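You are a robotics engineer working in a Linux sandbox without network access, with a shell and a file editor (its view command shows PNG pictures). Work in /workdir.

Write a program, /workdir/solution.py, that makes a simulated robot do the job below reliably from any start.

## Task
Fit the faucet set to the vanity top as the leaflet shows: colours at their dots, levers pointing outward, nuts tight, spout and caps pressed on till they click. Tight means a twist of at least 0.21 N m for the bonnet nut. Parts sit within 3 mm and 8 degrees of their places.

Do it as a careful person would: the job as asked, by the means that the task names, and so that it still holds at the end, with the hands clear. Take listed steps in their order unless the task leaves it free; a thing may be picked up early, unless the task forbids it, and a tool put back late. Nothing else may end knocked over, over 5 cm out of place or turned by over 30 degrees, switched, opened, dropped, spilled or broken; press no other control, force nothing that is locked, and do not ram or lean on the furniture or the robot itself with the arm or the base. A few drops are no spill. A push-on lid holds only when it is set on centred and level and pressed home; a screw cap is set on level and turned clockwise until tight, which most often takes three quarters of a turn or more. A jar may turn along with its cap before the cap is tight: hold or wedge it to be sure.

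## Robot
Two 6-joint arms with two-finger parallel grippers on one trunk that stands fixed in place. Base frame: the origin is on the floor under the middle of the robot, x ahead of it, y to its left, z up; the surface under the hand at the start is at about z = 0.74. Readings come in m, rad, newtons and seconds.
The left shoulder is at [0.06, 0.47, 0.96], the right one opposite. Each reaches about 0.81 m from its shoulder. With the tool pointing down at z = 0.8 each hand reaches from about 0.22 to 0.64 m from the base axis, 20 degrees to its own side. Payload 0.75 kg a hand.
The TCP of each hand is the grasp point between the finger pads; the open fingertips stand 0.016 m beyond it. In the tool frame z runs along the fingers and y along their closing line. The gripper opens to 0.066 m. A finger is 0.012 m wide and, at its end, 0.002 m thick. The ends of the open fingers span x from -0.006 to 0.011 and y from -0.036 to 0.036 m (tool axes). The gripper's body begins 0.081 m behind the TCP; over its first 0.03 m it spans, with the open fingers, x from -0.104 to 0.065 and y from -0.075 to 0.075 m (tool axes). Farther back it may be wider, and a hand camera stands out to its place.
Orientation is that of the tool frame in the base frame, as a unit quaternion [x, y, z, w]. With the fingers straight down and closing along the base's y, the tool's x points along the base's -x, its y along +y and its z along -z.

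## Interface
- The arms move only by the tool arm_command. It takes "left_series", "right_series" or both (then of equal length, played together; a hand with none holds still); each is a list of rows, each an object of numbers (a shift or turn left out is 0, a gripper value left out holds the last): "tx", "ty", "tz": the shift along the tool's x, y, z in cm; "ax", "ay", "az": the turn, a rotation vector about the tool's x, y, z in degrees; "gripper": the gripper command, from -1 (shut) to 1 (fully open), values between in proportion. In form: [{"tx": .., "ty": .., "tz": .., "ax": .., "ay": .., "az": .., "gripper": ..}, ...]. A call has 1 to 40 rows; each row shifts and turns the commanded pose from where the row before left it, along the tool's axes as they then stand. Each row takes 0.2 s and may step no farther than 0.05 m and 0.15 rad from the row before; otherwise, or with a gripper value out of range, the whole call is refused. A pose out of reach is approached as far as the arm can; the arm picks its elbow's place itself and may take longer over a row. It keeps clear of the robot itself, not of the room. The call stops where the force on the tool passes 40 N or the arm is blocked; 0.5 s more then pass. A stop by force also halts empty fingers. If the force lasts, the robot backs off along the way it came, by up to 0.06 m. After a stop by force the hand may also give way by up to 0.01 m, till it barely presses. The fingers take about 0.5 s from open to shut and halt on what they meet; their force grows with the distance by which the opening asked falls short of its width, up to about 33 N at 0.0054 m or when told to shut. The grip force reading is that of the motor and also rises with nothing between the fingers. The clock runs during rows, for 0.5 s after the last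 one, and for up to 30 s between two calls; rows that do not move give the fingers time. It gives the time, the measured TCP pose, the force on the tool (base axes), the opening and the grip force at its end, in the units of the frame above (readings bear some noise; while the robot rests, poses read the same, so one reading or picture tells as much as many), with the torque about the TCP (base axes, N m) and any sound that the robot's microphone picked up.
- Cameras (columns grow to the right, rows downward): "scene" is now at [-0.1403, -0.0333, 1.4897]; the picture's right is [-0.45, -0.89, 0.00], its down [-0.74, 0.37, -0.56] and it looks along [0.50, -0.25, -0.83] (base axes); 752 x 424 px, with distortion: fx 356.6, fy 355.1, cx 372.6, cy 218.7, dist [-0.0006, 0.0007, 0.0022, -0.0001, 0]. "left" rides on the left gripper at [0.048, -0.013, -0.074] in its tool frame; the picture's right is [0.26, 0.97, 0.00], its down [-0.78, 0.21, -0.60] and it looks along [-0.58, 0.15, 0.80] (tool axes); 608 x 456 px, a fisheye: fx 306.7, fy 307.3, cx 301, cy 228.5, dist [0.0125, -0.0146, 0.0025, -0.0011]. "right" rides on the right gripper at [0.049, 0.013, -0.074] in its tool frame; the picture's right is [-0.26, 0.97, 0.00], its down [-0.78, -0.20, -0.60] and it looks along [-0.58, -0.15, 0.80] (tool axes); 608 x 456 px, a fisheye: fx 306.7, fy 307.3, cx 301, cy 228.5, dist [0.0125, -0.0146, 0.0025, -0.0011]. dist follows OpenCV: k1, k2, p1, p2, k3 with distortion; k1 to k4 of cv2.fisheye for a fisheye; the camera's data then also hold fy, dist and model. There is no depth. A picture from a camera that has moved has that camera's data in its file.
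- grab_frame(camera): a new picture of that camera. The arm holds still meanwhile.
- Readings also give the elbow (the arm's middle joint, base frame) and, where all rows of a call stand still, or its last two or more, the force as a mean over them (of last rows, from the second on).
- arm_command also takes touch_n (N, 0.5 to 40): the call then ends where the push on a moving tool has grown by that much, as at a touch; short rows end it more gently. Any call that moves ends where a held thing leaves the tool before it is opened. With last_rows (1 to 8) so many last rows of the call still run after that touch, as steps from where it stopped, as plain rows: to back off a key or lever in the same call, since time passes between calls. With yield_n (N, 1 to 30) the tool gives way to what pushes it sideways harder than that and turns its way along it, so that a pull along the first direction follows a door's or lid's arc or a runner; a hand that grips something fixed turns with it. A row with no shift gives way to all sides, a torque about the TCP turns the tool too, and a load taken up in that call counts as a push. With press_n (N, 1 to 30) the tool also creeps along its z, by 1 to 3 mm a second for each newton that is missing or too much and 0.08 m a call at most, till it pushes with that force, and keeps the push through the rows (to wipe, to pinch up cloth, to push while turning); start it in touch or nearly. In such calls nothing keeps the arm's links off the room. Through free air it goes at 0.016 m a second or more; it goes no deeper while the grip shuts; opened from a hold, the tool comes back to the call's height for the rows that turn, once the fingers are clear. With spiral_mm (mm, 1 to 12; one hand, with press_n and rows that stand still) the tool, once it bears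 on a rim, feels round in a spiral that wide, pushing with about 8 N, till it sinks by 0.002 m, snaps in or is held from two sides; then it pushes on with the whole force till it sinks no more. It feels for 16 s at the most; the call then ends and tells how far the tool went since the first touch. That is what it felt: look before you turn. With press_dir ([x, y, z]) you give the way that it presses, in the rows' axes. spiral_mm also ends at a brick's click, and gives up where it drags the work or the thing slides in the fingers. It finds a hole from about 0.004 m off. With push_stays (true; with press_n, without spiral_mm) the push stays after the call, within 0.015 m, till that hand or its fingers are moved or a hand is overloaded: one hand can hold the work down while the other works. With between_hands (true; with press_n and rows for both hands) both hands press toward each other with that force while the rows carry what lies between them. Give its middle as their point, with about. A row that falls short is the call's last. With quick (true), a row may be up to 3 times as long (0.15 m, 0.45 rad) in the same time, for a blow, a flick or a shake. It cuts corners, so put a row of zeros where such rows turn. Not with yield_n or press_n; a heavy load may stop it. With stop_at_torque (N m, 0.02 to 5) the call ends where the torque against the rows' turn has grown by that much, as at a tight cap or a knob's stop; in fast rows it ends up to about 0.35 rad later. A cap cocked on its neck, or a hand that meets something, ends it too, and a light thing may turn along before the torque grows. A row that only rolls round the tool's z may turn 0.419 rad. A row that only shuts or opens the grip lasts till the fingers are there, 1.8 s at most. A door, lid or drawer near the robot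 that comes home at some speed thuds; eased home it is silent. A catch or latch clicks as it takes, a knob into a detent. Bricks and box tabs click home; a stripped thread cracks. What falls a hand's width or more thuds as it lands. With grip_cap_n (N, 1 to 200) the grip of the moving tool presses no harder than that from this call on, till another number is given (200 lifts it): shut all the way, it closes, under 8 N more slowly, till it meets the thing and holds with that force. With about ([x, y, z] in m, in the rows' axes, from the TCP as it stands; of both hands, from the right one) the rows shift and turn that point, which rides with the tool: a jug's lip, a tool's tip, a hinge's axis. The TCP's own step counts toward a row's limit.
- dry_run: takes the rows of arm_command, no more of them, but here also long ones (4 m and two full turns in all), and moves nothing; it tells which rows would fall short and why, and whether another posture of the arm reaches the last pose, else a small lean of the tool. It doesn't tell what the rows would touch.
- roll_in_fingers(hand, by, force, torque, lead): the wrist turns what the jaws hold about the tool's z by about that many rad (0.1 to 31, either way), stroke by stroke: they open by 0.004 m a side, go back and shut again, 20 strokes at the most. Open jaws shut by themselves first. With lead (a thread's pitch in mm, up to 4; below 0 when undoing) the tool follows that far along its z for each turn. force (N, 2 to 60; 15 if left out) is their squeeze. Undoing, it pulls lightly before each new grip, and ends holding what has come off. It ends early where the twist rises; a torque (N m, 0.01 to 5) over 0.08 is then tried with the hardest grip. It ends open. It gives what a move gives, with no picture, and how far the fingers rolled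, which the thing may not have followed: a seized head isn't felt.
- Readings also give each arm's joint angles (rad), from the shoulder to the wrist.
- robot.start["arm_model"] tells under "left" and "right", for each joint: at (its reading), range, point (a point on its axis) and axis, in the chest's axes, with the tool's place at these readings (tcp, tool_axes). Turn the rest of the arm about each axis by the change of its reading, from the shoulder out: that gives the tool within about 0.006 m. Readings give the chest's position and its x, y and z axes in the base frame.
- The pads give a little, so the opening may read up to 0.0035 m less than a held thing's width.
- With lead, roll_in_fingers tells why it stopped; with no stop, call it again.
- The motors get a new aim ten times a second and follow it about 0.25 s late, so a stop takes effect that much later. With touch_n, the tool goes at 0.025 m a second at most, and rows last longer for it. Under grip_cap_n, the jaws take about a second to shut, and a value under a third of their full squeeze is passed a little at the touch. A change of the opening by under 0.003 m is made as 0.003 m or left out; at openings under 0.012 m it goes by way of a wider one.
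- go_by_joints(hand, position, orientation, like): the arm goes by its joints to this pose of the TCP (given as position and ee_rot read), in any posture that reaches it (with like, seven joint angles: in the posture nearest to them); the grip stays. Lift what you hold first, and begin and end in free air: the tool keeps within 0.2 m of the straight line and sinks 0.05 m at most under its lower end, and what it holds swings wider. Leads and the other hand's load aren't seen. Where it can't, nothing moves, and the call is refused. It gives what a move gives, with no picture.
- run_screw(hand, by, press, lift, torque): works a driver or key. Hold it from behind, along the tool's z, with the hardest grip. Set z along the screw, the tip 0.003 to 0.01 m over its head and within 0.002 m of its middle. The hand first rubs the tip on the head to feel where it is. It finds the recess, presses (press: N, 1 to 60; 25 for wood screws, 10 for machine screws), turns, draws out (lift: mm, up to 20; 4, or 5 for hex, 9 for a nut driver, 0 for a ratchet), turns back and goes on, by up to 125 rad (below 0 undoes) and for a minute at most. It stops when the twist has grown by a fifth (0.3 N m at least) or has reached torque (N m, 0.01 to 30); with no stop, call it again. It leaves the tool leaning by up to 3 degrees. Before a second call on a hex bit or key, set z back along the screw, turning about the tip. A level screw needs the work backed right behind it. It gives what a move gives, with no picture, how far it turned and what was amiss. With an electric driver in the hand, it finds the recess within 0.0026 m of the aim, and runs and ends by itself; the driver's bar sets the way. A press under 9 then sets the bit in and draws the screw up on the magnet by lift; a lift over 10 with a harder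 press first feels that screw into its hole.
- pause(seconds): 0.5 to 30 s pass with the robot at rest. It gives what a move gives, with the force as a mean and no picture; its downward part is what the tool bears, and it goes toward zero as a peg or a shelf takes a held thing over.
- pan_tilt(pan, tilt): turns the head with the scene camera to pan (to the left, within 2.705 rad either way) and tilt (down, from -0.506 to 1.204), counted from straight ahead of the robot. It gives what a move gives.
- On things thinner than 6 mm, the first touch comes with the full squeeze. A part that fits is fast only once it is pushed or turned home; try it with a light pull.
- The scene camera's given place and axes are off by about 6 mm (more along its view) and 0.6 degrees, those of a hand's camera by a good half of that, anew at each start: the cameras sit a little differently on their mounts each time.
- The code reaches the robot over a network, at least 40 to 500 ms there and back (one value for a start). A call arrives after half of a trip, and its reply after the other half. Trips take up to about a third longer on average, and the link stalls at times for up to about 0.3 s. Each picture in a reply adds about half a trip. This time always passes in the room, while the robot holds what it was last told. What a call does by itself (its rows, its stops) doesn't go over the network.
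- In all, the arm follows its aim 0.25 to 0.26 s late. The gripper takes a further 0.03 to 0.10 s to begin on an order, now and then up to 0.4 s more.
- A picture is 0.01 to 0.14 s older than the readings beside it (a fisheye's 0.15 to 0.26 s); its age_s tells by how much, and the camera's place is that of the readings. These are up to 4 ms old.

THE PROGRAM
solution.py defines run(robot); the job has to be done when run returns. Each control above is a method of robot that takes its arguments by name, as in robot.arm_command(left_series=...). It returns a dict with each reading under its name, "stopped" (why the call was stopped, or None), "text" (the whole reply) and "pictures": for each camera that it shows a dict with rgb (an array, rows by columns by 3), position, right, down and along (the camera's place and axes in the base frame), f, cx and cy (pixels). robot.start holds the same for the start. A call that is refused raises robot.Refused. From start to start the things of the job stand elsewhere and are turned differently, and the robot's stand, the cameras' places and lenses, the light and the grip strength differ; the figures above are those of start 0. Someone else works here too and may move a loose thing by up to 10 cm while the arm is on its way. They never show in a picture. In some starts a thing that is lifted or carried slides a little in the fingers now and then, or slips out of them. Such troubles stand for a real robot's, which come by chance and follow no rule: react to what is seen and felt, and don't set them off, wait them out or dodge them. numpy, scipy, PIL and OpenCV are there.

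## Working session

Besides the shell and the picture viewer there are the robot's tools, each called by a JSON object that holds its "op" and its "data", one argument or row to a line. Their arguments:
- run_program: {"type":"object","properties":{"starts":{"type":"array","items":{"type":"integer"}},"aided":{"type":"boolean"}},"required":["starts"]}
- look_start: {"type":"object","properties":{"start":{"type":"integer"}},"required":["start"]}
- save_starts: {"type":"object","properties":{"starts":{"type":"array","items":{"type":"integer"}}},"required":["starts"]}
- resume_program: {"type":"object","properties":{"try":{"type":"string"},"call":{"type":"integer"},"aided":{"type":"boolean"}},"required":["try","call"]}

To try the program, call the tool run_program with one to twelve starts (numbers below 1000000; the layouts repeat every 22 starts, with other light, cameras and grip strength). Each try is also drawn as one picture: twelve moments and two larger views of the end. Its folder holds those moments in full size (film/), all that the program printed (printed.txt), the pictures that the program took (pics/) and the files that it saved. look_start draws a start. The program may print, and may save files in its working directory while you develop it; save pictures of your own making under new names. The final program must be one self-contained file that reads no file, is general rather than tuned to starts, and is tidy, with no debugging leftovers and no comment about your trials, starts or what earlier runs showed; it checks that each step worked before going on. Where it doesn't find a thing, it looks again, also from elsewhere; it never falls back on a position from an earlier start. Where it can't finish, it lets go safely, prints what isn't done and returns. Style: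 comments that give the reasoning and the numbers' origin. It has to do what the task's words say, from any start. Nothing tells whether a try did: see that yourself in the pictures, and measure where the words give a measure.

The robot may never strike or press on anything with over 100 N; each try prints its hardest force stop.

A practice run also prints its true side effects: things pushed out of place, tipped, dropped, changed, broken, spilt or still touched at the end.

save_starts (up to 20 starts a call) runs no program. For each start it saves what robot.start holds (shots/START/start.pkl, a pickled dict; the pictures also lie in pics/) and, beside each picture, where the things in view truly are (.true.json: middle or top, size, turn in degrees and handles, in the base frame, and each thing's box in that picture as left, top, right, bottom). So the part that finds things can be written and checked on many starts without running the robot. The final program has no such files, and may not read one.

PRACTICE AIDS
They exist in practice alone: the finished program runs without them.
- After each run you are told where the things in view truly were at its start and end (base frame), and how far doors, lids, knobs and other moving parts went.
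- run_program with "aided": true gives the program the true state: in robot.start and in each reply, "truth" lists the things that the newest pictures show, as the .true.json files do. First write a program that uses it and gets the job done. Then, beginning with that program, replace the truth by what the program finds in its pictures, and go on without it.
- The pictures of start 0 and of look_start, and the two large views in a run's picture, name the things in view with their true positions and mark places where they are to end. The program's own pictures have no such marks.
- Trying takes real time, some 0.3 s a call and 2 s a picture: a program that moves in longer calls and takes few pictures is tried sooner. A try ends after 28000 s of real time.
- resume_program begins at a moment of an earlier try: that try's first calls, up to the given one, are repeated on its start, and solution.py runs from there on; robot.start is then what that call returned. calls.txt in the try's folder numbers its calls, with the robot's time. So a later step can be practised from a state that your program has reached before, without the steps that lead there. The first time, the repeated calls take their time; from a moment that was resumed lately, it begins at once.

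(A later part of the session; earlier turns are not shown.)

```bash
cd /workdir && cat src/head.txt src/k_plan.py src/z_run.py
```

```text
"""Fits a widespread faucet set to a vanity top, in the order of its leaflet.

The arms read their poses only to some millimetres and degrees, far less finely than the parts
fit. So the hand cameras find all things by their outlines, and each sighting also calibrates the
arm. The right arm fits the parts; the left one brings it those that lie out of its reach.
"""
# ---------------------------------------------------------------- planning

def cloud_of(arm):
    """Points of the hand and of what it holds."""
    points = hand_points(arm.opening)
    return points if arm.load is None else np.r_[points, arm.held(arm.load.kind.points)]


def ascent(arm, start, level):
    """Joint angles from a posture up to a level, as plumb as the arm's reach allows."""
    pose, path = arm.chain.pose(start), [start]
    inward, rise = unit((arm.shoulder - pose.p) * [1, 1, 0]), max(level - pose.p[2], 0)
    for step in np.diff(np.linspace(0, rise, int(np.ceil(rise / 0.025)) + 1)):
        pose = pose.shifted(Z * step)
        for _ in range(30):
            q = arm.reach(pose, 0.03, path[-1])
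            if q is not None:
                break
            pose = pose.shifted(inward * 4 * MM)
        else:
            return path
        path.append(q)
    return path


def route(arm, goal, terrain):
    """The lowest way up, across and down to the goal that clears everything."""
    cloud, end = cloud_of(arm), arm.reach(goal)
    if end is None:
        raise Trouble(f'the {arm.side} hand cannot reach')
    for level in np.arange(TABLE + 0.05, TABLE + 0.45, 0.03):
        up, down = ascent(arm, arm.q, level), ascent(arm, end, level)
        across = arm.sweep(up[-1], down[-1])
        if all(terrain.headroom(arm.chain.pose(q)(cloud), 20 * MM) > 18 * MM for q in [up[-1]] + across):
            return up[1:] + across + down[-2::-1]
    raise Trouble(f'the {arm.side} hand finds no free way')


def strain(arm, q):
    """What a posture costs: a nearly straight elbow or wrist steers badly."""
    return (3 * max(0, 0.9 - q[2] + arm.chain.crook) ** 2 + 6 * max(0, 0.6 - abs(q[4])) ** 2
            + 0.3 * q[3] ** 2 + 0.06 * q[5] ** 2)


def rate(arm, hand, cloud, terrain, rise):
    """The cost of having the hand there and drawing it straight up; infinite if it can't be."""
    if hand.axis[2] > -0.3 or abs(hand.R[2, 1]) > 0.8:   # the fingers have to come down on either side
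        return np.inf
    low, high = (arm.reach(hand.shifted(Z * height), 0.04) for height in (-5 * MM, rise))
    if low is None or high is None or max(abs(low[3]), abs(high[3])) > 1.4 or low[4] * high[4] < 0:
        return np.inf
    points = hand(cloud)
    # The vanity's rim overhangs its feet, so tips that come aslant may reach a little way under it.
    under = (points[:, 2] < TABLE + 25 * MM) & (terrain.height(points, 4 * MM) > DECK - MM)
    points[under, :2] -= hand.axis[:2] * 12 * MM
    squeezes = ((2, 0, np.inf), (2, 1.5, 0.5), (4, 0, 2), (8, 0, 0.7), (20, 0, 0.2))   # mm beside, mm below, cost
    return strain(arm, high) + sum(cost for beside, below, cost in squeezes
                                   if terrain.headroom(points, beside * MM) < below * MM)


class Stop:
    """A pose in which a part rests, or is held aloft for the other hand, and how far it has to
    rise from there to be clear."""

    def __init__(self, pose, clear=0.0, aloft=False):
        self.pose, self.clear, self.aloft = pose, clear, aloft


class Carry:
    """A way to take a part to a stop: the arm, its grip and grasp, and the part's pose at the end."""

    def __init__(self, cost=np.inf, arm=None, grip=None, grasp=None, stop=None, end=None):
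        self.cost, self.arm, self.grip, self.grasp, self.stop, self.end = cost, arm, grip, grasp, stop, end


TURNS = [Pose(R=turn(Z * yaw * DEG)) for yaw in range(0, 360, 15)]


def turns(arm, kind, grip, grasp, stop, terrain):
    """A round part may be turned at will: the turns in which the grasp does at the stop, with
    their costs, the best first."""
    cloud, found = hand_points(grip.gape), []
    for way in TURNS if kind.round else TURNS[:1]:
        hand = stop.pose @ way @ grasp
        cost = rate(arm, hand, cloud, terrain, max(stop.clear, 15 * MM) + 22 * MM)
        if cost < np.inf:
            tilt = np.arccos(min(-hand.axis[2], 1))
            found.append((cost + tilt ** 2 + 0.25 * tilt + hand.R[2, 1] ** 2, way))
    return sorted(found, key=lambda pair: pair[0])


def takings(arm, kind, grips, start, terrain, misses=()):
    """The ways to take a part, the best first. Hand poses like those that have missed cost more."""
    def penalty(hand):
        return sum(3 * np.exp(-norm(hand.twist_to(miss) / np.repeat([0.03, 0.6], 3)) ** 2) for miss in misses)

    found = []
    for grip in grips:
        for grasp in grip.grasps(kind):
            found += cheapest(Carry(cost + grip.cost + penalty(start.pose @ way @ grasp), arm, grip, way @ grasp)
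                              for cost, way in turns(arm, kind, grip, grasp, start, terrain))[:1]
    return cheapest(found)[:20]


def carries(kind, ways, stop, terrain):
    """Those of the ways that also do at the stop, the best first."""
    return cheapest(Carry(taking.cost + cost, taking.arm, taking.grip, taking.grasp, stop, stop.pose @ way)
                    for taking in ways for cost, way in turns(taking.arm, kind, taking.grip, taking.grasp, stop, terrain))


def cheapest(ways):
    return sorted(ways, key=lambda way: way.cost)


class Planner:
    """Finds the next carry on a part's best way to its goal, which only the right arm reaches."""

    def __init__(self, scene, part, goal, misses):
        self.scene, self.part, self.kind, self.goal, self.misses = scene, part, part.kind, goal, misses
        self.right, self.left = scene.arms
        self.terrain = scene.terrain([part])

    def finish(self, start, giver=None):
        """The best carry from a stop to the goal. At a stop aloft, the giver's hand is in the way."""
        grips, terrain = [grip for grip in GRIPS[self.kind] if not grip.rough], self.terrain
        if giver:
            terrain = self.scene.terrain([self.part], [giver(body) for body in hand_bodies(OPEN / 2)])
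        ways = takings(self.right, self.kind, grips, start, terrain, self.misses)
        return (carries(self.kind, ways, self.goal, terrain) + [Carry()])[0]

    def stops(self, arm):
        """Free places on the table and on the vanity's rim that suit this arm and the right one."""
        kind, stops = self.kind, []
        table = box(range(-260, 41, 30), both(*range(270, 481, 30)), [-85])
        rim = box(range(-180, -50, 30), both(171), [0])[:0 if kind in CARTRIDGES else None]   # they topple easily
        points = sorted(self.scene.vanity.pose(np.r_[table, rim]),
                        key=lambda point: sum((norm(point - a.shoulder) - 0.45) ** 2 for a in (arm, self.right)))
        low = [point for point in points if point[2] < DECK - MM and point[0] > 0.27]

        def free(places, posture):
            body, near = posture(kind.points), self.terrain.height
            return [Stop(posture.shifted(place)) for place in places if near(place + body, 16 * MM).max() < place[2] + MM
                    and near(place + 1.3 * body).min() > place[2] - MM]

        if kind is PIN and arm is self.left:
            stops += [Stop(Pose(point + Z * 0.11), aloft=True) for point in low[:6:2]]
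        elif kind not in (PIN, SPOUT):
            stops += [stop for yaw in range(0, 1 if kind.round else 360, 90)
                      for stop in free(points, kind.resting(-Z, yaw * DEG))[:16:2 if kind.round else 5]]
        if self.part.pose.axis[2] < 0.7:
            # What has fallen over may have to be laid on its side first. A lever tips there by itself.
            sides = [-X] if kind is LEVER else kind.falls[:1 if kind.round else 2]
            roomy = [point for point in low if self.terrain.height(point, 60 * MM) < DECK - 0.03]
            stops += [stop for posture in kind.postures(sides, 45) for stop in free(roomy, posture)[:8:4]]
        return stops

    def next_carry(self):
        kind, start = self.kind, Stop(self.part.pose, self.part.clear)
        held = [Carry(0.0, arm, arm.grip, arm.held.inv) for arm in self.scene.arms if arm.load]
        best = Carry()
        if not held:
            best = self.finish(start)
        elif self.left.load and kind is PIN:
            best = self.finish(start, self.left.pose)
        elif self.right.load and not self.right.grip.rough:
            best = (carries(kind, held, self.goal, self.terrain) + [best])[0]
        total, detour = best.cost, 1.5
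        for arm in () if total < (np.inf if held else 2) else [held[0].arm] if held else self.scene.arms:
            grips = PASSING if kind is PIN and arm is self.left else GRIPS[kind]
            ways = held or takings(arm, kind, grips, start, self.terrain, self.misses)
            for stop in self.stops(arm):
                ways = [way for way in ways if way.cost + detour < total]
                for first in carries(kind, ways, stop, self.terrain)[:24 if stop.aloft else 1:2]:
                    if first.cost + detour < total:
                        # The giver is taken to be a little higher, as the part may slide down in its fingers.
                        rest = self.finish(Stop(first.end), stop.aloft and first.end.shifted(Z * 6 * MM) @ first.grasp).cost
                        if first.end.axis[2] > start.pose.axis[2] + 0.5 and not stop.aloft:
                            rest = min(rest, 10)   # more upright is better, though the way on isn't in sight yet
                        if first.cost + detour + rest < total:
                            best, total = first, first.cost + detour + rest
        trace('plan', self.part, best, total)
        if total == np.inf:
            raise Trouble(f'no way was found to carry the {kind.name}')
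        return best


def plan_strokes(arm, nut, terrain):
    """The hand's poses, 5 degrees apart, through the longest clockwise stroke round a nut.
    The farther away the nut is, the more the hand has to be tilted."""
    cloud, best, merit = hand_points(NUT_GRIP.gape), [], 0
    for tilt in np.arange(0, 40, 4) * DEG:
        stroke = []
        for yaw in arm.bearing(nut) + np.arange(100, -101, -5) * DEG:
            hand = Pose(nut) @ NUT_GRIP.grasp(yaw, tilt) @ Pose(X * 2 * MM)   # the nut nearer the wrist's axis
            stroke = stroke + [hand] if rate(arm, hand, cloud, terrain, 14 * MM) < 1.2 else []
            if len(stroke) / (1 + 8 * tilt) > merit:
                best, merit = stroke, len(stroke) / (1 + 8 * tilt)
    if len(best) < 5:
        raise Trouble('the hand has no room to turn the nut')
    return best


def viewpoint(arm, target, distance, yaw=0.0, tilt=0.0, lean=0.0):
    """A hand pose that has the target in the part of the picture beyond the fingertips; tilted
    further where the arm is too short."""
    bearing = arm.bearing(target)
    for more in np.arange(0, 80, 3) * DEG:
        R = turn(about_z(bearing)[:, 1] * -more) @ hand_axes(bearing + yaw, tilt, lean)
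        pose = Pose(target - R @ (arm.mount.p + distance * unit([-0.25, 0, 1])), R)
        if arm.reach(pose, 0.12) is not None:
            return pose
    return None


def lookouts(arm, target, distance, tilts, terrain):
    """Three hand poses from which the target is in plain sight: the nearest, then the most different."""
    eyes, chosen = {}, []
    for yaw, tilt in itertools.product(range(-75, 76, 25), tilts):
        pose = viewpoint(arm, target, distance, yaw * DEG, tilt * DEG)
        if pose and abs(arm.reach(pose)[3]) < 1.2 and terrain.headroom(pose(hand_points(OPEN)), 20 * MM) > 18 * MM:
            eyes[pose] = pose(arm.mount.p)
    plain = [pose for pose, eye in eyes.items()
             if terrain.headroom(np.linspace(target + 0.04 * unit(eye - target), eye, 40), 8 * MM) > 0]
    while eyes and len(chosen) < min(3, len(eyes)):
        def novelty(pose):
            return min([norm(eyes[pose] - eyes[other]) for other in chosen],
                       default=-0.1 * norm(arm.pose.twist_to(pose))) + (pose in plain)

        chosen.append(max((pose for pose in eyes if pose not in chosen), key=novelty))
    return chosen
def run(robot):
    job, todo = Job(robot), steps(0)
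    try:
        job.survey()
        todo = steps(job.scene.red_side)
        while todo:
            job.fit(*todo[0])
            todo.pop(0)
        print('The faucet set is fitted.')
    except Trouble as trouble:
        print(f'Stopped, as {trouble}. Not fitted:', ', '.join(kind.name for kind, *_ in todo))
    job.clear_hands()
```

```bash
cd /workdir && cat src/m_job.py
```

```text
# ---------------------------------------------------------------- the job

def in_hand_doubt(held, pad, sway):
    """How a part may sit otherwise than thought: the fingers centre it between them, but it can
    slide along them, sway about their closing line and roll on their faces."""
    frame = held.inv @ Pose(pad)
    carry = block_diag(frame.R, frame.R)
    carry[:3, 3:] = np.cross(frame.p, frame.R.T).T
    loose = np.diag([1.5 * MM, 0.8 * MM, 1.5 * MM, 0.4 * DEG, sway, 0.7 * DEG]) ** 2
    return carry @ loose @ carry.T + spread(0, 0, yaw=3 * DEG)


class Job:
    def __init__(self, robot):
        self.robot = robot
        self.right, self.left = self.arms = Arm(robot, 'right'), Arm(robot, 'left')
        self.scene = Scene(self.arms)
        self.astray, self.misses = None, []
        self.origin = None   # the stop from which the part in hand was taken

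    # ---- getting about

    @staticmethod
    def rest_pose(arm):
        return Pose(arm.shoulder + (0.24, 0, 0.12), hand_axes(0))

    def other(self, arm):
        return self.left if arm is self.right else self.right

    def terrain(self, arm, part=None):
        """What stands in this arm's way: the other hand, and all things but the part."""
        other = self.other(arm)
        return self.scene.terrain([part, arm.load], [other.pose(body) for body in hand_bodies(other.opening)])

    def park(self, arm):
        if arm.load is None and norm(arm.pose.p - self.rest_pose(arm).p) > 0.05:
            arm.follow(route(arm, self.rest_pose(arm), self.terrain(arm)))

    def travel(self, arm, goal):
        # Where a part has just changed hands, the right one is on top and has to leave first.
        if arm is self.left or norm(self.left.pose.p - arm.pose.p) > 0.2:
            self.park(self.other(arm))
        arm.follow(route(arm, goal, self.terrain(arm)))
        self.park(self.other(arm))

    # ---- looking

    def overview(self, asides):
        """Looks down on the table from high up, each time from elsewhere, to find the vanity."""
        # Each view: its target's x and y, its distance, and the hand's yaw, tilt and lean.
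        tours = {self.right: [(0.48, -0.15, 0.42, -20, 0, 0), (0.42, -0.25, 0.45, -35, 0, 0),
                              (0.47, -0.33, 0.40, 20, 5, -15), (0.42, -0.4, 0.42, 50, 0, 0)],
                 self.left: [(0.3, 0, 0.36, 20, -15, 10), (0.38, -0.15, 0.42, -20, 0, 0), (0.42, -0.2, 0.45, 25, 0, 0)]}
        views, aside = [], next(asides)
        for arm, tour in tours.items():
            other, snaps = self.other(arm), []
            other.follow(other.sweep(other.q, other.reach(self.rest_pose(other))))
            arm.nudge(-arm.errors)
            for x, y, distance, *angles in tour:
                goal = viewpoint(arm, np.array([x, y + aside, TABLE]), distance, *np.multiply(angles, DEG))
                if goal:
                    arm.follow(arm.sweep(arm.q, arm.reach(goal)))
                snaps.append(arm.snap())
            arm.find_mount(snaps)
            views += [HandView(arm, *snap) for snap in snaps]
        self.scene.find_vanity(views)
        return views

    def survey(self):
        views = self.persist(self.overview, iter((0, 0.12, -0.1)), tries=3)
        # The parts lie on both sides of the vanity. Each view: its target in the vanity's frame, yaw and tilt.
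        tours = {self.left: [(-0.17, 0.24, 60, -24), (-0.24, 0.3, 30, -24), (-0.17, 0.36, 60, -24),
                             (-0.03, 0.42, 30, -24), (-0.03, 0.42, -30, -12)],
                 self.right: [(-0.03, -0.3, -60, -24), (-0.03, -0.24, -30, -24), (-0.17, -0.36, 0, -24),
                              (-0.17, -0.34, 60, -24), (-0.17, -0.44, 55, -24)]}
        closer = []
        for arm, tour in tours.items():
            for x, y, *angles in tour:
                goal = viewpoint(arm, self.scene.vanity.pose((x, y, TABLE - DECK)), 0.35, *np.multiply(angles, DEG))
                if goal:
                    self.persist(self.travel, arm, goal, tries=2)
                closer.append(arm.look())
                self.scene.sight_vanity(closer[-1])
        self.scene.learn_colours(views + closer)
        self.scene.find_leaflet(views)
        if self.scene.find_parts(views + closer):
            self.persist(self.search_table, tries=2)

    def areas(self, near):
        """The middles of the patches into which the table falls, the nearest first."""
        middles = self.scene.vanity.pose(np.r_[box((-170, 60), both(290, 480), [-85]), box((-90, 90), [0], [-85])])
        return sorted(middles, key=lambda middle: norm(middle - near))

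    def look_round(self, target, distance, tilts=(-24, -5, 15)):
        """Views of a place from several sides, taken as they are asked for."""
        arm = min(self.arms, key=lambda arm: norm(target - arm.shoulder))
        terrain = self.scene.terrain()
        poses = lookouts(arm, target, distance, tilts, terrain)
        for pose in (poses + lookouts(arm, target, distance + 0.04, range(-30, 31, 15), terrain))[:3]:
            self.travel(arm, pose)
            if arm.opening < OPEN - 3 * MM:
                arm.open()
            view = arm.look()
            self.scene.sight_vanity(view)
            yield view

    def search_table(self):
        """Looks again, patch by patch, till the set is complete."""
        for middle in self.areas(self.right.shoulder):
            if not self.scene.find_parts(list(self.look_round(middle, 0.3))):
                break

    def choose(self, kind, near):
        loose = [part for part in self.scene.parts if part.kind is kind and not part.fitted]
        if not loose:
            self.search_table()
            raise Trouble(f'the {kind.name} was not found')
        return min(loose, key=lambda part: norm(part.pose.p - near))

    def hunt(self, goal):
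        """Finds the part that has gone astray. It may also be back in its holder, or on its goal."""
        part, last = self.astray.part, self.astray.place
        # A lever jams on its peg or stem at any height, with its handle drooping and turned aside.
        skews = itertools.product(range(0, 13, 4), range(-30, 31, 6)) if part.kind is LEVER else [(0, 0)]
        seats = [Thing(part.kind, rest.pose.shifted(Z * up) @ Pose(R=about_z(yaw * DEG) @ about_y(droop * DEG)),
                       sunk=sunk - up, clear=rest.clear - up)
                 for droop, yaw in skews for rest, sunk in ((part, part.sunk), (goal, -1.0))
                 for up in np.arange(0, max(rest.clear, MM), 5 * MM)]
        for middle in [np.r_[last[:2], min(self.scene.terrain().height(last), DECK)]] + self.areas(last):
            found = self.scene.find_stray(part.kind, list(self.look_round(middle, 0.3)), middle, 0.17, seats)
            if found:
                views = list(self.look_round(found.middle, 0.17 + np.ptp(part.kind.points) / 2))
                found = self.scene.find_stray(part.kind, views, found.middle, 0.04, seats)
            if found:
                self.astray = None
                return self.scene.enter(views, found)
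        raise Trouble(f'the {part.kind.name} is nowhere to be seen')

    def look_in_hand(self, arm):
        """Measures how the part sits in the fingers. One view tells its tilt less well than the
        pose in which it was gripped, which therefore stands unless the part has plainly slid."""
        part, view = arm.load, arm.look()
        shape, pad = part.kind.shape, arm.grip.pad

        def fit(pose, sway):
            starts = [pose @ restart for restart in part.kind.restarts]
            return view.best_fit(shape, starts, in_hand_doubt(arm.held, pad, sway), pose)

        best = fit(view.hand @ arm.held, 0.4 * DEG)
        bar = best.score + 0.1
        shifts = grid(20 * MM, 0.7 * MM, view.hand.R[:, 0], view.hand.R[:, 2])
        shifts = shifts[(shifts[:, 2] < 6 * MM) & (norm(shifts[:, :2]) < 5 * MM)]   # a slide goes mostly downward
        for pivot in (0, 6, -6, 12, -12, 20, -20):
            match = fit(view.slide(shape, view.hand @ arm.held.turned(turn(Y * pivot * DEG), pad), shifts), 3 * DEG)
            if match.score > bar:
                best, bar = match, match.score + 0.03
        trace('hand', view, part, best)
        if best.score > 0.35:
            arm.held = view.hand.inv @ best.pose
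        view.cover(best.pose(part.kind.points))
        self.scene.sight_vanity(view)

    # ---- carrying

    def pick(self, part, carry):
        arm, grip, handed = carry.arm, carry.grip, self.left.load is part
        grasp = part.pose @ carry.grasp
        hover = grasp.shifted(Z * (min(part.points[:, 2].max() - grasp(grip.pad)[2], 30 * MM) + 25 * MM))
        terrain = self.scene.terrain([part])
        hover = hover.shifted(terrain.leeway(hover(hand_points(grip.gape))))
        roomy = terrain.headroom(hover(hand_points(OPEN)), 8 * MM) > 8 * MM
        arm.grip = grip
        arm.open(OPEN if roomy else grip.gape)
        self.travel(arm, hover)
        before, view = part.middle, arm.look()
        self.scene.unsettle(part, *(4 * MM, 4 * MM, 2 * DEG, 4 * DEG) * handed)
        for corners in fingers(FINGER_BLADE, self.left.opening) * handed:
            view.cover(self.left.pose(corners), 1)
        self.misses.append(grasp)
        if not self.scene.sight(view, part, 0.35) or norm(part.middle - before) > 12 * MM:
            if handed:
                raise Trouble(f'the {part.kind.name} is not seen in the other hand')
            raise Astray(part, before, 'is not where it was')
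        arm.open(grip.gape)
        arm.ease(part.pose @ carry.grasp, grip.pad)
        held, point = arm.pose.inv @ part.pose, carry.grasp(grip.pad)
        if norm(held(point) - grip.pad) > 4 * MM:
            raise Trouble(f'the fingers did not get down beside the {part.kind.name}')
        arm.shut(grip.force)
        trace('shut', arm, grip)
        if not max(grip.width - 4 * MM, grip.width / 2) < arm.opening < grip.width + 3 * MM:
            raise Trouble(f'the {part.kind.name} was missed')
        self.misses.pop()
        self.origin = self.origin if handed else Stop(part.pose, part.clear)
        # The fingers have centred the part and set it parallel to their faces.
        held = held.turned(swing(held.R @ grip.axis, held.R @ grip.axis * [1, 0, 1]), held(point))
        arm.load, arm.held = part, held.shifted(-Y * held(point)[1])
        if handed:
            self.release(self.left)
            self.left.move(self.left.pose @ Pose(-Z * 50 * MM))
        lifted = arm.pose.shifted(Z * max(35 * MM, part.clear + 12 * MM))
        arm.move(lifted.shifted(terrain.leeway(lifted(cloud_of(arm))) * (part.clear == 0)), 0.04)

    def poise(self, carry):
        """Brings the part's foot plumb over its place, just clear of it."""
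        arm, above = carry.arm, carry.end.shifted(Z * (carry.stop.clear + 4 * MM))
        self.travel(arm, above.shifted(Z * 16 * MM) @ arm.held.inv)
        self.look_in_hand(arm)
        arm.ease(above @ arm.held.inv, arm.held.p)

    @staticmethod
    def lower(arm, place, gate, free):
        """Lets the part down in short steps until it bears, which is when the push exceeds the free
        one. It is steered till it is in its gate. Gives its foot's height over its place."""
        for _ in range(40):
            off = place - arm.pose(arm.held.p)
            height = -off[2]
            trace('lower', arm, off)
            if arm.push() > free + 2.2 or height < -4 * MM:
                break
            step = np.clip(0.6 * min(height, abs(height - gate)), 2.5 * MM, 6 * MM)
            arm.inch(-Z * step, 0.7 * off * (height > gate - 4 * MM), arm.held.p)
        return height

    @staticmethod
    def release(arm):
        arm.load = None
        arm.relax()
        arm.open(arm.grip.gape)

    @staticmethod
    def withdraw(arm, part):
        arm.follow(ascent(arm, arm.q, part.points[:, 2].max() + 35 * MM)[1:])

    def set_down(self, carry):
        arm, part = carry.arm, carry.arm.load
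        self.lower(arm, carry.end.p, 5 * MM, arm.free_push())
        part.put(Pose([*arm.pose(arm.held.p)[:2], carry.end.p[2]], carry.end.R))
        self.release(arm)
        self.withdraw(arm, part)

    def fetch(self, part, goal):
        """Brings the part over its goal in the right hand, by way of other stops if need be."""
        for _ in range(5):
            for arm in self.arms:
                if arm.load:
                    part.put(arm.pose @ arm.held)
            carry = Planner(self.scene, part, goal, self.misses).next_carry()
            if carry.arm.load is None:
                self.pick(part, carry)
            self.poise(carry)
            if carry.stop is goal:
                return carry
            if not carry.stop.aloft:
                self.set_down(carry)
        raise Trouble(f'the {part.kind.name} could not be brought over')

    # ---- fitting

    def grip_nut(self, arm, stroke):
        """Turns the open hand back to the start of the stroke and grips there."""
        now = np.argmin([norm(arm.pose.twist_to(hand)[3:]) for hand in stroke])
        back = [hand.shifted(Z * 12 * MM) for hand in stroke[now::-1]]
        arm.follow(arm.line(arm.pose, back[0], 0.05) + [arm.reach(hand) for hand in back])
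        arm.ease(stroke[0], NUT_GRIP.pad)
        arm.shut(HARDEST)
        if abs(arm.opening - NUT_GRIP.width) > 4 * MM:
            raise Trouble('the bonnet nut was missed')

    def tighten(self, nut, home):
        arm, foot = self.right, home.p + Z * 2 * MM   # halfway down its thread
        stroke, snug, turned = plan_strokes(arm, foot, self.scene.terrain([nut])), False, 0
        trace('strokes', len(stroke), np.arccos(-stroke[0].axis[2]) / DEG)
        arm.grip = NUT_GRIP
        arm.open(NUT_GRIP.gape)
        self.travel(arm, stroke[0].shifted(Z * 12 * MM))
        while turned < 6 * 360:   # the thread has some three turns
            self.grip_nut(arm, stroke)
            start, held, twists = arm.pose, arm.pose.inv(foot), []
            # The fingers slip and wander off a tight nut, so the turn goes in short pieces, and
            # in very short ones from a fresh grip once the nut has met resistance.
            pieces = np.arange(1.5, 21, 1.5)[:, None] if snug else np.array_split(
                np.arange(1, len(stroke)) * 5, int(np.ceil(len(stroke) / 5 - 0.2)))
            aims = [arm.aim()]
            for angles in pieces:
                aims = aims[-1:] + [arm.chain.joints(start.turned(turn(-Z * angle * DEG), foot)) + BEARING
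                                    for angle in angles]
                stopped = arm.drive(aims, stop_at_torque=1.0 if snug else 0.25)
                twists.append(arm.torque[2])
                wandered = norm((arm.pose(held) - foot)[:2]) > 3.5 * MM
                trace('turn', arm, foot - arm.pose(held))
                if stopped or wandered or (np.mean(twists[-3:]) > 0.38 if snug else twists[-1] > 0.22):
                    break
            else:
                stopped = wandered = False
            turned += angles[-1]
            arm.relax()
            arm.open(NUT_GRIP.gape)
            # The wrist's own friction, 0.04 N m, is in the reading.
            if snug and np.convolve(twists, np.ones(3) / 3).max() > TIGHT + 0.1:
                if not self.sits(nut, home):
                    raise Trouble('the bonnet nut binds before it is down')
                return
            snug = bool(stopped or wandered or twists[-1] > 0.22)
        raise Trouble('the bonnet nut does not get tight')

    @staticmethod
    def wiggle(arm, place, radius, push):
        """Rubs the part round its place with a light push, until it sinks."""
        start, inward = arm.pose(arm.held.p), arm.bearing(place) + np.pi
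        for angle in np.arange(6) * np.pi / 3:
            off = place + about_z(inward + angle)[:, 0] * radius - arm.pose(arm.held.p)
            arm.bear(np.clip(push - arm.push(), -2, 2), off, arm.held.p)
            trace('wiggle', arm, place - arm.pose(arm.held.p))
            if arm.pose(arm.held.p)[2] < start[2] - 2 * MM:
                break

    def set_on(self, carry):
        arm, place, fit = carry.arm, carry.end.p, FITS[carry.arm.load.kind]
        for attempt in range(2):
            if attempt:
                self.poise(carry)   # it may have slid in the fingers
            free = arm.free_push()
            for radius in (0, 1.2 * MM, 2 * MM, 3 * MM):
                if radius:
                    self.wiggle(arm, place, radius, free + 3)
                if self.lower(arm, place, fit.gate - fit.rest, free) < 2.8 * MM:
                    return
        raise Trouble(f'the {arm.load.kind.name} does not go on')

    @staticmethod
    def press(arm):
        arm.shut(HARDEST)
        start = arm.pose(arm.grip.pad)
        for _ in range(16):
            trace('press', arm, start - arm.pose(arm.grip.pad))
            if arm.clicked:
                return
            if arm.push() < 26:   # push fits take 24 N at the most
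                arm.bear(3, 0.7 * (start - arm.pose(arm.grip.pad)), arm.grip.pad)
        raise Trouble(f'the {arm.load.kind.name} did not click')

    def sits(self, part, pose):
        """Looks whether the part has that pose."""
        part.pose, seen = pose, False
        self.scene.unsettle(part, 1.2 * MM, 5 * MM, 3 * DEG, 6 * DEG)
        for view in self.look_round(part.middle, 0.15 + part.kind.top / 2, tilts=(30,)):
            if self.scene.sight(view, part):
                seen = True
                trace('sits', self, part, part.middle - pose(part.kind.middle), pose.twist_to(part.pose)[3:])
                if part.is_at(pose):
                    return True
        if not seen and not part.fitted:
            raise Astray(part, pose.p, 'is not seen in its place')
        return False

    def place(self, kind, home):
        """Sets a part of this kind on its place, and presses it home if it is a push fit."""
        arm, fit, pressed = self.right, FITS[kind], kind in (*CAPS, SPOUT)
        goal = Stop(home.shifted(Z * (fit.rest - fit.home)), fit.clear - fit.rest)
        part = self.hunt(goal) if self.astray else arm.load or self.left.load or self.choose(kind, home.p)
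        if pressed or arm.load or not part.is_at(goal.pose):
            if not (pressed and arm.load and arm.clicked):
                self.set_on(self.fetch(part, goal))
            trace('down', self, part, home)
            if pressed:
                self.press(arm)
            part.put(home, sunk=-fit.home, clear=goal.clear)
            self.release(arm)
            self.withdraw(arm, part)
            if not pressed and not self.sits(part, goal.pose):
                raise Trouble(f'the {kind.name} does not sit right')
        part.fitted = True
        return part

    # ---- keeping at it

    def recover(self):
        """Opens the fingers that hold nothing."""
        for arm in self.arms:
            if arm.grip and not arm.load and arm.opening < arm.grip.gape - 3 * MM:
                self.release(arm)

    def persist(self, action, *arguments, tries=9):
        for left in range(tries)[::-1]:
            try:
                self.recover()
                return action(*arguments)
            except (Trouble, self.robot.Refused, ValueError) as trouble:   # a fit to a poor view may be singular
                trace('FAIL', trouble)
                if isinstance(trouble, Astray):
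                    self.astray, self.left.load, self.right.load = trouble, None, None
                    self.scene.parts.remove(trouble.part)
                if not left:
                    raise Trouble(trouble) from None

    def put_back(self, arm):
        """Returns the part in hand to where it was taken from, or else to the nearest free place."""
        planner = Planner(self.scene, arm.load, self.origin, [])
        held = [Carry(0.0, arm, arm.grip, arm.held.inv)]
        for stop in [self.origin] + planner.stops(arm):
            for carry in carries(arm.load.kind, held, stop, planner.terrain)[:not stop.aloft]:
                self.poise(carry)
                return self.set_down(carry)
        raise Trouble(f'there is no place for the {arm.load.kind.name}')

    def clear_hands(self):
        for arm, action in itertools.product(self.arms, (self.put_back, self.park)):
            try:
                if arm.load or action == self.park and self.scene.vanity:
                    self.recover()
                    action(arm)
            except (Trouble, self.robot.Refused) as trouble:
                print(f'The {arm.side} hand is not clear: {trouble}.')

    def fit(self, kind, place, yaw=0.0):
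        home = self.scene.vanity.pose @ Pose(place + Z * FITS[kind].home, turn(Z * yaw))
        self.misses, self.right.clicked = [], False
        part = self.persist(self.place, kind, home)
        if kind is NUT:
            self.persist(self.tighten, part, home, tries=3)
        part.pose = home
        trace('done', self, part, home)


def steps(red_side):
    """The leaflet's steps in their order: a kind of part, its place and, if that matters, its heading."""
    hot, cold = VALVES[red_side], VALVES[1 - red_side]
    return [(CARTRIDGES[0], hot), (CARTRIDGES[1], cold), (NUT, hot), (NUT, cold),
            (RING, cold), (RING, hot), (RING, SHANK), (SLEEVE, SHANK), (BELL, hot), (BELL, cold),
            (LEVER, hot, heading(hot)), (LEVER, cold, heading(cold)), (CAPS[0], hot), (CAPS[1], cold),
            (STOPPER, DRAIN), (PIN, GUIDE), (SPOUT, SHANK, heading(DRAIN))]
```

```bash
cd /workdir && cat src/d_shapes.py src/f_room.py
```

```text
# ---------------------------------------------------------------- the things of the job

TABLE = 0.74
DECK = TABLE + 85 * MM
TIGHT = 0.21   # N m

# Places on the vanity top. Its frame has the origin at the foot of the spout's shank,
# x toward the back and y to the left.
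SHANK = ORIGIN
VALVES = np.array([(0, 101.6, 0), (0, -101.6, 0)]) * MM
DOTS = np.array([(-11, 152.3, 0), (-11, -152.3, 0)]) * MM
GUIDE = np.array([39, 0, 0]) * MM
DRAIN = np.array([-118.5, 0, -50]) * MM
CORNERS = np.array([(51.8, 210.4, -2.5), (-228, 210.4, -2.5), (-228, -210.4, -2.5), (51.8, -210.4, -2.5)]) * MM


def box(xs, ys, zs):
    return np.array(list(itertools.product(xs, ys, zs))) * MM


def oblong(length, width, height):
    return box((length / 2, -length / 2), (width / 2, -width / 2), [height])[[0, 2, 3, 1]]


def disc(radius, count):
    return circle(radius * MM, 0, np.arange(count) * 2 * np.pi / count)


def stub(bore, radius, height):
    return Lathe((bore, 0), (17.5, 0), (17.5, 2), (radius, 2), (radius, height), (bore, height))


DECK_MARKS = [(Slab(CORNERS), SHANK), (Wire(disc(8, 16)), DOTS[0]), (Wire(disc(8, 16)), DOTS[1])]
VANITY = Group(*DECK_MARKS, (Wire(disc(27, 36), disc(15.6, 24)), DRAIN), (stub(4.7, 7.75, 44), SHANK),
               (stub(8.8, 12, 28), VALVES[0]), (stub(8.8, 12, 28), VALVES[1]),
               (Lathe((5.5, 0), (6.7, 0), (6.7, 30), (5.5, 30)), GUIDE))

# The four rims round the basin: each one's top, and the foot of its sloping wall.
RIMS = [np.r_[box(*top, [0]), box(*foot, [-50])] for top, foot in (
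    (((-50, 52), (-210, 210)), ([-76], (-210, 210))), (((-228, -207), (-210, 210)), ([-177], (-210, 210))),
    (((-228, 52), (133, 210)), ((-228, 52), [108])), (((-228, 52), (-210, -133)), ((-228, 52), [-108])))]
BASIN = box((-207, -50), (-133, 133), [-50])
# The leaflet is an A3 sheet that leans back on a prop. The robot's stand overhangs the table.
SHEET = np.array([(-66, 208, 2), (66, 208, 268), (66, -208, 268), (-66, -208, 2)]) * MM
LEAFLET = np.r_[box((-85, 100), (-220, 220), [0]), box((50, 80), (-220, 220), [280])]
STAND = box((-300, 178), (-625, 625), (740, 860))

# Classes of colour. Odd is whatever differs from the ground round it.
CLOTH, BLACK, GREY, WHITE, WOOD, BRASS, RED, BLUE, ODD = (1 << bit for bit in range(9))


def band(radius, height):
    return disc(radius, 12)[0] + Z * height * MM


OVER = (1e-6, 0, 1)   # upside down


class Kind:
    """A sort of part. Its origin is on its axis, at its foot. The looks are pairs of colours and
    of the points on and beside it that have them. It falls with one of some directions down.
    Where glints pass for edges, a fit is begun from several headings (degrees)."""

    def __init__(self, name, shape, looks=(), falls=(), round_=True, holds=(), headings=(0,)):
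        self.name, self.shape, self.falls, self.round, self.holds = name, shape, falls, round_, holds
        self.restarts = [Pose(R=turn(Z * angle * DEG)) for angle in headings]
        self.looks = [*looks] + [(kind.looks[-1][0], seat(kind.looks[-1][1])) for kind, seat, _ in holds]
        self.points = shape.hull()
        self.top = self.points[:, 2].max()
        self.middle = (self.points.min(0) + self.points.max(0)) / 2

    def resting(self, down, yaw):
        """Its pose on level ground, with its middle over the origin."""
        R = turn(Z * yaw) @ swing(unit(down), -Z)
        return Pose(-np.r_[R[:2] @ self.middle, (self.points @ R[2]).min()], R)

    def postures(self, downs, step):
        return [self.resting(down, yaw * DEG) for down in downs
                for yaw in range(0, 1 if self.round and norm(down[:2]) < 0.1 else 360, step)]


# The sections are measured in close-ups of the parts.
CARTRIDGE_SHAPE = Lathe((0, 0), (8.2, 0), (8.2, 7), (8.2, 22.8), (10.5, 22.8), (10.5, 26.2), (6.5, 26.2),
                        (6.5, 31.7), (6.5, 44), (4.45, 45.3), (4.45, 71.1), (3.2, 73), (0, 73))
CAP_SHAPE = Lathe((4.8, 0), (9.05, 0), (9.05, 10.5), (7.15, 13.5), (0, 13.5), (0, 9), (4.8, 9))
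CARTRIDGES = [Kind(f'{name} cartridge', CARTRIDGE_SHAPE, [(colour, band(3, 38))], [(1, 0, 0.12), (1, 0, -0.1)])
              for name, colour in (('red', RED), ('blue', BLUE))]
CAPS = [Kind(f'{name} cap', CAP_SHAPE, [(colour, band(4, 9)), (CLOTH, band(20, 0))], [X, OVER])
        for name, colour in (('red', RED), ('blue', BLUE))]
NUT = Kind('bonnet nut', Lathe((12.5, 0), (16.1, 0), (16.1, 17.6), (7, 17.9), (7, 16), (12.5, 16)),
           [(BRASS, band(11, 15)), (CLOTH, band(28, 0))], [X, OVER])
RING = Kind('base ring', Lathe((18.3, 0), (26.55, 0), (26.55, 7.4), (18.3, 7.4)),
            [(BLACK, band(22.5, 6)), (CLOTH, band(8, 0)), (CLOTH, band(36, 0))])
SLEEVE = Kind('seal sleeve', Lathe((8.8, 0), (12.1, 0), (12.1, 17), (8.8, 17)),
              [(WHITE, band(10.5, 15)), (CLOTH, band(24, 0))], [X])
BELL = Kind('handle bell', Lathe((22, 0), (25.6, 0), (25.6, 8.9), (23.7, 11), (21.6, 16), (20.2, 28), (17.6, 35),
                                 (13.6, 40), (11.9, 44), (11.9, 46), (6.9, 46), (6.9, 41), (17, 28)),
            [(GREY | WHITE, band(9.5, 45)), (BLACK | CLOTH, band(2, 45)), (CLOTH, band(38, 0))],
            [(1, 0, 0.29), OVER])
STOPPER = Kind('drain stopper', Lathe((0, 0), (15, 0), (15, 19.5), (6.8, 19.5), (6.8, 30.4), (17.5, 30.4),
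                                      (17.5, 33.7), (19.2, 33.7), (19.2, 41.5), (16.6, 44.9), (0, 44.9)),
               [(GREY | WHITE, band(13, 45)), (GREY | WHITE, band(2, 45)), (CLOTH, band(38, 0))],
               [(1, 0, -0.12), OVER])
PIN = Kind('lift pin', Lathe((0, 0), (2.5, 0), (2.5, 73.9), (6.5, 73.9), (6.5, 86), (4.5, 88), (0, 88)),
           [(GREY | WHITE, band(2, 81))], [(1, 0, -0.055)])
LEVER = Kind('lever', Group((Lathe((4.85, 0), (11.85, 0), (11.85, 14.3), (11.15, 15.8), (4.85, 15.8)), ORIGIN),
                            (Tube((12, 9.4, 5.5, 7), (30, 10.5, 5.1, 6), (50, 11, 4.6, 6.6), (68, 8.3, 4.7, 7.2)), ORIGIN),
                            (Wire(circle(7 * MM, 7.9 * MM, np.linspace(-1.2, 1.2, 14))), X * 66.8 * MM)),
             [(GREY | WHITE, band(8, 15)), (GREY | WHITE, box(range(20, 70, 5), [0], [12]))],
             [(0.085, 1, 0), (0.085, -1, 0), OVER], round_=False, headings=range(-8, 9, 2))
SPOUT = Kind('spout', Group((Lathe((0, 0), (25.1, 0), (25.1, 7.5), (21.7, 11), (19.6, 16), (17.1, 35), (14.5, 60),
                                   (13.8, 83), (9, 90), (4, 93), (0, 93.5)), ORIGIN),
                            (Tube((0, 83, 13.8, 13.8), (7.6, 107.5, 13.4, 13.4), (27.5, 122.6, 13, 13),
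                                  (51.6, 125.4, 12.5, 12.5), (74.3, 116.5, 12.1, 12.1), (89.1, 96.2, 11.7, 11.7)),
                             ORIGIN)),
             [(GREY | WHITE, box(range(25, 70, 5), [0], [126]))], [(0.04, 1, 0.11), (0.04, -1, 0.11)], round_=False)
# The holders: which parts come on them, where, and how deep their holes or high their pegs are.
BLOCK = Kind('drilled block', Slab(oblong(180, 60, 28)), [(WOOD, box(range(-80, 81, 20), (-22, 22), [27]))],
             round_=False, holds=[(kind, Pose((x * MM, 0, 5.7 * MM)), 22 * MM)
                                  for kind, x in ((CARTRIDGES[0], -60), (PIN, 0), (CARTRIDGES[1], 60))])
BOARD = Kind('peg board', Slab(oblong(190, 140, 17.5)), [(WOOD, box(range(-84, 85, 21), (-60, 0, 60), [18]))],
             round_=False, holds=[(LEVER, Pose(np.array([-70, y, 18]) * MM), 20 * MM) for y in (-40, 40)]
             + [(SPOUT, Pose(np.array([60, 40, 18]) * MM, turn(-Z * np.pi / 2)), 40 * MM)])
INVENTORY = {BOARD: 1, BLOCK: 1, CAPS[0]: 1, CAPS[1]: 1, NUT: 2, RING: 3, BELL: 2, STOPPER: 1, SLEEVE: 1}

OPEN = 66 * MM
HARDEST = 200   # the grip cap that leaves the full squeeze


class Grip:
    """How a round stretch of a part is gripped: at what height and width (mm), with what squeeze
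    (N), how far beyond and before the TCP (mm), and at which angles of the hand to the part (degrees).
    A rough grip only serves to set the part down elsewhere."""

    def __init__(self, height, width, force, depth, before=4, cost=0.0, rough=False, aside=0.0, axis=Z, play=16,
                 yaws=(0,), tilts=range(-48, 49, 8), leans=(0,)):
        self.point, self.axis, self.width, self.force = np.array([aside, 0, height]) * MM, axis, width * MM, force
        self.pad, self.gape = np.array([before, 0, depth]) * MM, min((width + play) * MM, OPEN)
        self.cost, self.rough = cost, rough
        self.angles = np.array(list(itertools.product(yaws, tilts, leans))) * DEG

    def grasp(self, *angles):
        """The hand's pose in the frame of the part."""
        R = hand_axes(*angles)
        return Pose(self.point - R @ self.pad, R)

    def grasps(self, kind):
        """All grasps in which the part keeps short of the hand's body."""
        grasps = (self.grasp(*angles) for angles in self.angles)
        return [grasp for grasp in grasps if grasp.inv(kind.points)[:, 2].min() > -62 * MM]


def both(*angles):
    return [*angles] + [-angle for angle in angles]


def makeshifts(width, force, upper, lower):
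    """Grips with the very tips: near the top of a part that lies or is hemmed in, and near the
    foot of one that is upside down."""
    return [Grip(upper, width, force, 13.5, cost=1.5),
            Grip(upper, width, force, 12.5, cost=4, rough=True, play=10, tilts=(0, *both(20, 35, 45), 55),
                 leans=(0, *both(8, 16))),
            Grip(lower, width, force, 13, cost=4, rough=True, tilts=both(124, 135, 146))]


# The squeeze is no harder than the weight asks for: hard fingers flick away what slips from
# them. Ring and sleeve are rubber and have to stay round. The spout hangs from its neck.
NUT_GRIP = Grip(10, 32.2, 10, 9)
STEEP = (-56, -48, 48, 56, 64, 70)   # for what lies
HANDLE = dict(aside=26, axis=X, play=11, yaws=(0, 180), tilts=(-16, 0, 16))
GRIPS = {**dict.fromkeys(CARTRIDGES, [Grip(41, 13, 14, 10.5), Grip(58, 8.8, 20, 9, cost=1),
                                      Grip(58, 8.8, 25, 14, cost=3, tilts=STEEP)]),
         NUT: [NUT_GRIP, *makeshifts(32.2, 10, 12, 8)],
         RING: [Grip(5.2, 52.8, 4.5, 13, tilts=(0,)),   # tilted fingers take it with their low corners
                Grip(5.2, 52.8, 4.5, 13.5, before=-1, tilts=range(-40, 0, 8)),
                Grip(5.2, 52.8, 4.5, 13.5, before=8, tilts=range(8, 49, 8)),
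                Grip(5.2, 8.2, 10, 13, cost=4, rough=True, aside=22.4, yaws=both(90), play=10, leans=(0, -12, 12))],
         SLEEVE: [Grip(11, 24.2, 6, 12), *makeshifts(24.2, 6, 11, 6)],
         BELL: [Grip(22, 42.5, 14, 10), *makeshifts(42.5, 14, 24, 22)[:2], makeshifts(51, 14, 5, 5)[2]],
         LEVER: [Grip(9, 23.6, 20, 11, yaws=(0, 180)), Grip(9, 23.6, 20, 11, cost=0.5, yaws=both(15, 30, 150, 165)),
                 Grip(10.3, 12, 25, 12, leans=both(20, 28), **HANDLE),
                 Grip(10.3, 12, 25, 14, cost=4, rough=True, leans=both(40, 50), **HANDLE),
                 makeshifts(23.6, 20, 9, 7)[2]],
         **dict.fromkeys(CAPS, [Grip(8, 18, 8, 12), *makeshifts(18, 8, 8, 5)]),
         STOPPER: [Grip(38, 38, 12, 12), *makeshifts(38, 12, 38, 38)[:2], makeshifts(30, 14, 10, 10)[2]],
         PIN: [Grip(80, 13, 12, 9), Grip(80, 13, 12, 13.5, cost=3, tilts=STEEP)],
         SPOUT: [Grip(108, 27, HARDEST, 2, aside=8, yaws=(0, 180)),
                 Grip(72, 28.5, HARDEST, 9, cost=4, yaws=both(90), tilts=both(32, 40, 48))]}
# The pin can't stand by itself, so it changes hands; the left one then holds it by its rod.
PASSING = [Grip(height, 4.9, 12, 8, cost=(height - 40) / 8, tilts=STEEP) for height in (40, 48)]


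class Fit:
    """Heights (mm) of a part's foot over its place: when it is home, when it is only set on,
    when the close fit begins, and when it is clear of all that stands there."""

    def __init__(self, *heights):
        self.home, self.rest, self.gate, self.clear = np.array(heights) * MM


FITS = {**dict.fromkeys(CARTRIDGES, Fit(5.5, 5.5, 28, 28)), NUT: Fit(19, 24, 35, 79), RING: Fit(0, 0, 3, 79),
        SLEEVE: Fit(4.5, 4.5, 44, 44), BELL: Fit(8, 8, 10, 79), LEVER: Fit(54, 54, 79, 79),
        **dict.fromkeys(CAPS, Fit(70.3, 71.5, 79, 79)), STOPPER: Fit(-27.5, -27.5, 0, 0), PIN: Fit(0, 0, 30, 30),
        SPOUT: Fit(7, 12, 44, 44)}
# ---------------------------------------------------------------- room to move

def filled(corners, spacing):
    """Points on the lines between all corners of a convex body."""
    return np.concatenate([np.linspace(a, b, int(norm(a - b) / spacing) + 2)
                           for a, b in itertools.combinations(corners, 2)])


# The hand behind its fingers: the fingers' rail, the camera, the housing opposite it, the wrist.
# All are taken to begin 5 mm early, as the hand may come that much lower than planned.
HAND_BODY = [filled(box(*spans), 18 * MM) for spans in (
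    ((-20, 20), (-75, 75), (-76, -111)), ((35, 65), (-28, 28), (-66, -105)),
    ((-104, -30), (-32, 32), (-95, -145)), ((-35, 35), (-35, 35), (-111, -240)))]
FINGER_POINTS = np.r_[filled(np.r_[FINGER_BLADE, [(-5 * MM, 1 * MM, 16 * MM)]], 8 * MM), FINGER_ROOT]
VANITY_BODIES = ([filled(rim, 8 * MM) for rim in RIMS] + [BASIN]
                 + [shape.hull() + place for shape, place in VANITY.members if isinstance(shape, Lathe)])


def hand_bodies(opening):
    return HAND_BODY + fingers(FINGER_POINTS, opening)


def hand_points(opening):
    return np.concatenate(hand_bodies(opening))


class Terrain:
    """A map of how high things stand on and round the table."""
    CELL, CORNER, SIZE = 2 * MM, np.array([-0.2, -1.1]), (600, 900)

    def __init__(self, bodies):
        slices = []
        for points in bodies:
            levels = np.linspace(points[:, 2].min(), points[:, 2].max(), 16)
            slices += [(top, points[points[:, 2] >= foot - 1e-9]) for foot, top in zip(levels, levels[1:])]
        self.heights = np.full(self.SIZE, TABLE, np.float32)
        for top, points in sorted(slices, key=lambda piece: piece[0]):
            cv2.fillConvexPoly(self.heights, cv2.convexHull(np.int32(np.c_[self.cells(points)[::-1]])), top)
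        self.widened = {0: self.heights}

    def cells(self, points):
        cells = np.clip((points[..., :2] - self.CORNER) / self.CELL + 0.5, 0, np.subtract(self.SIZE, 1))
        return cells[..., 0].astype(int), cells[..., 1].astype(int)

    def height(self, points, margin=0):
        """The greatest height within the margin round each point."""
        if margin not in self.widened:
            size = 2 * round(margin / self.CELL) + 1
            brush = cv2.getStructuringElement(cv2.MORPH_ELLIPSE, (size, size))
            self.widened[margin] = cv2.dilate(self.heights, brush)
        return self.widened[margin][self.cells(points)]

    def headroom(self, points, margin):
        return (points[:, 2] - self.height(points, margin)).min()

    def leeway(self, points):
        """The least shift aside that takes the points well away from all walls, if there is one."""
        shifts = sorted(grid(20 * MM, 4 * MM), key=norm)
        return next((shift for shift in shifts if self.headroom(points + shift, 12 * MM) > 0), ORIGIN)
```

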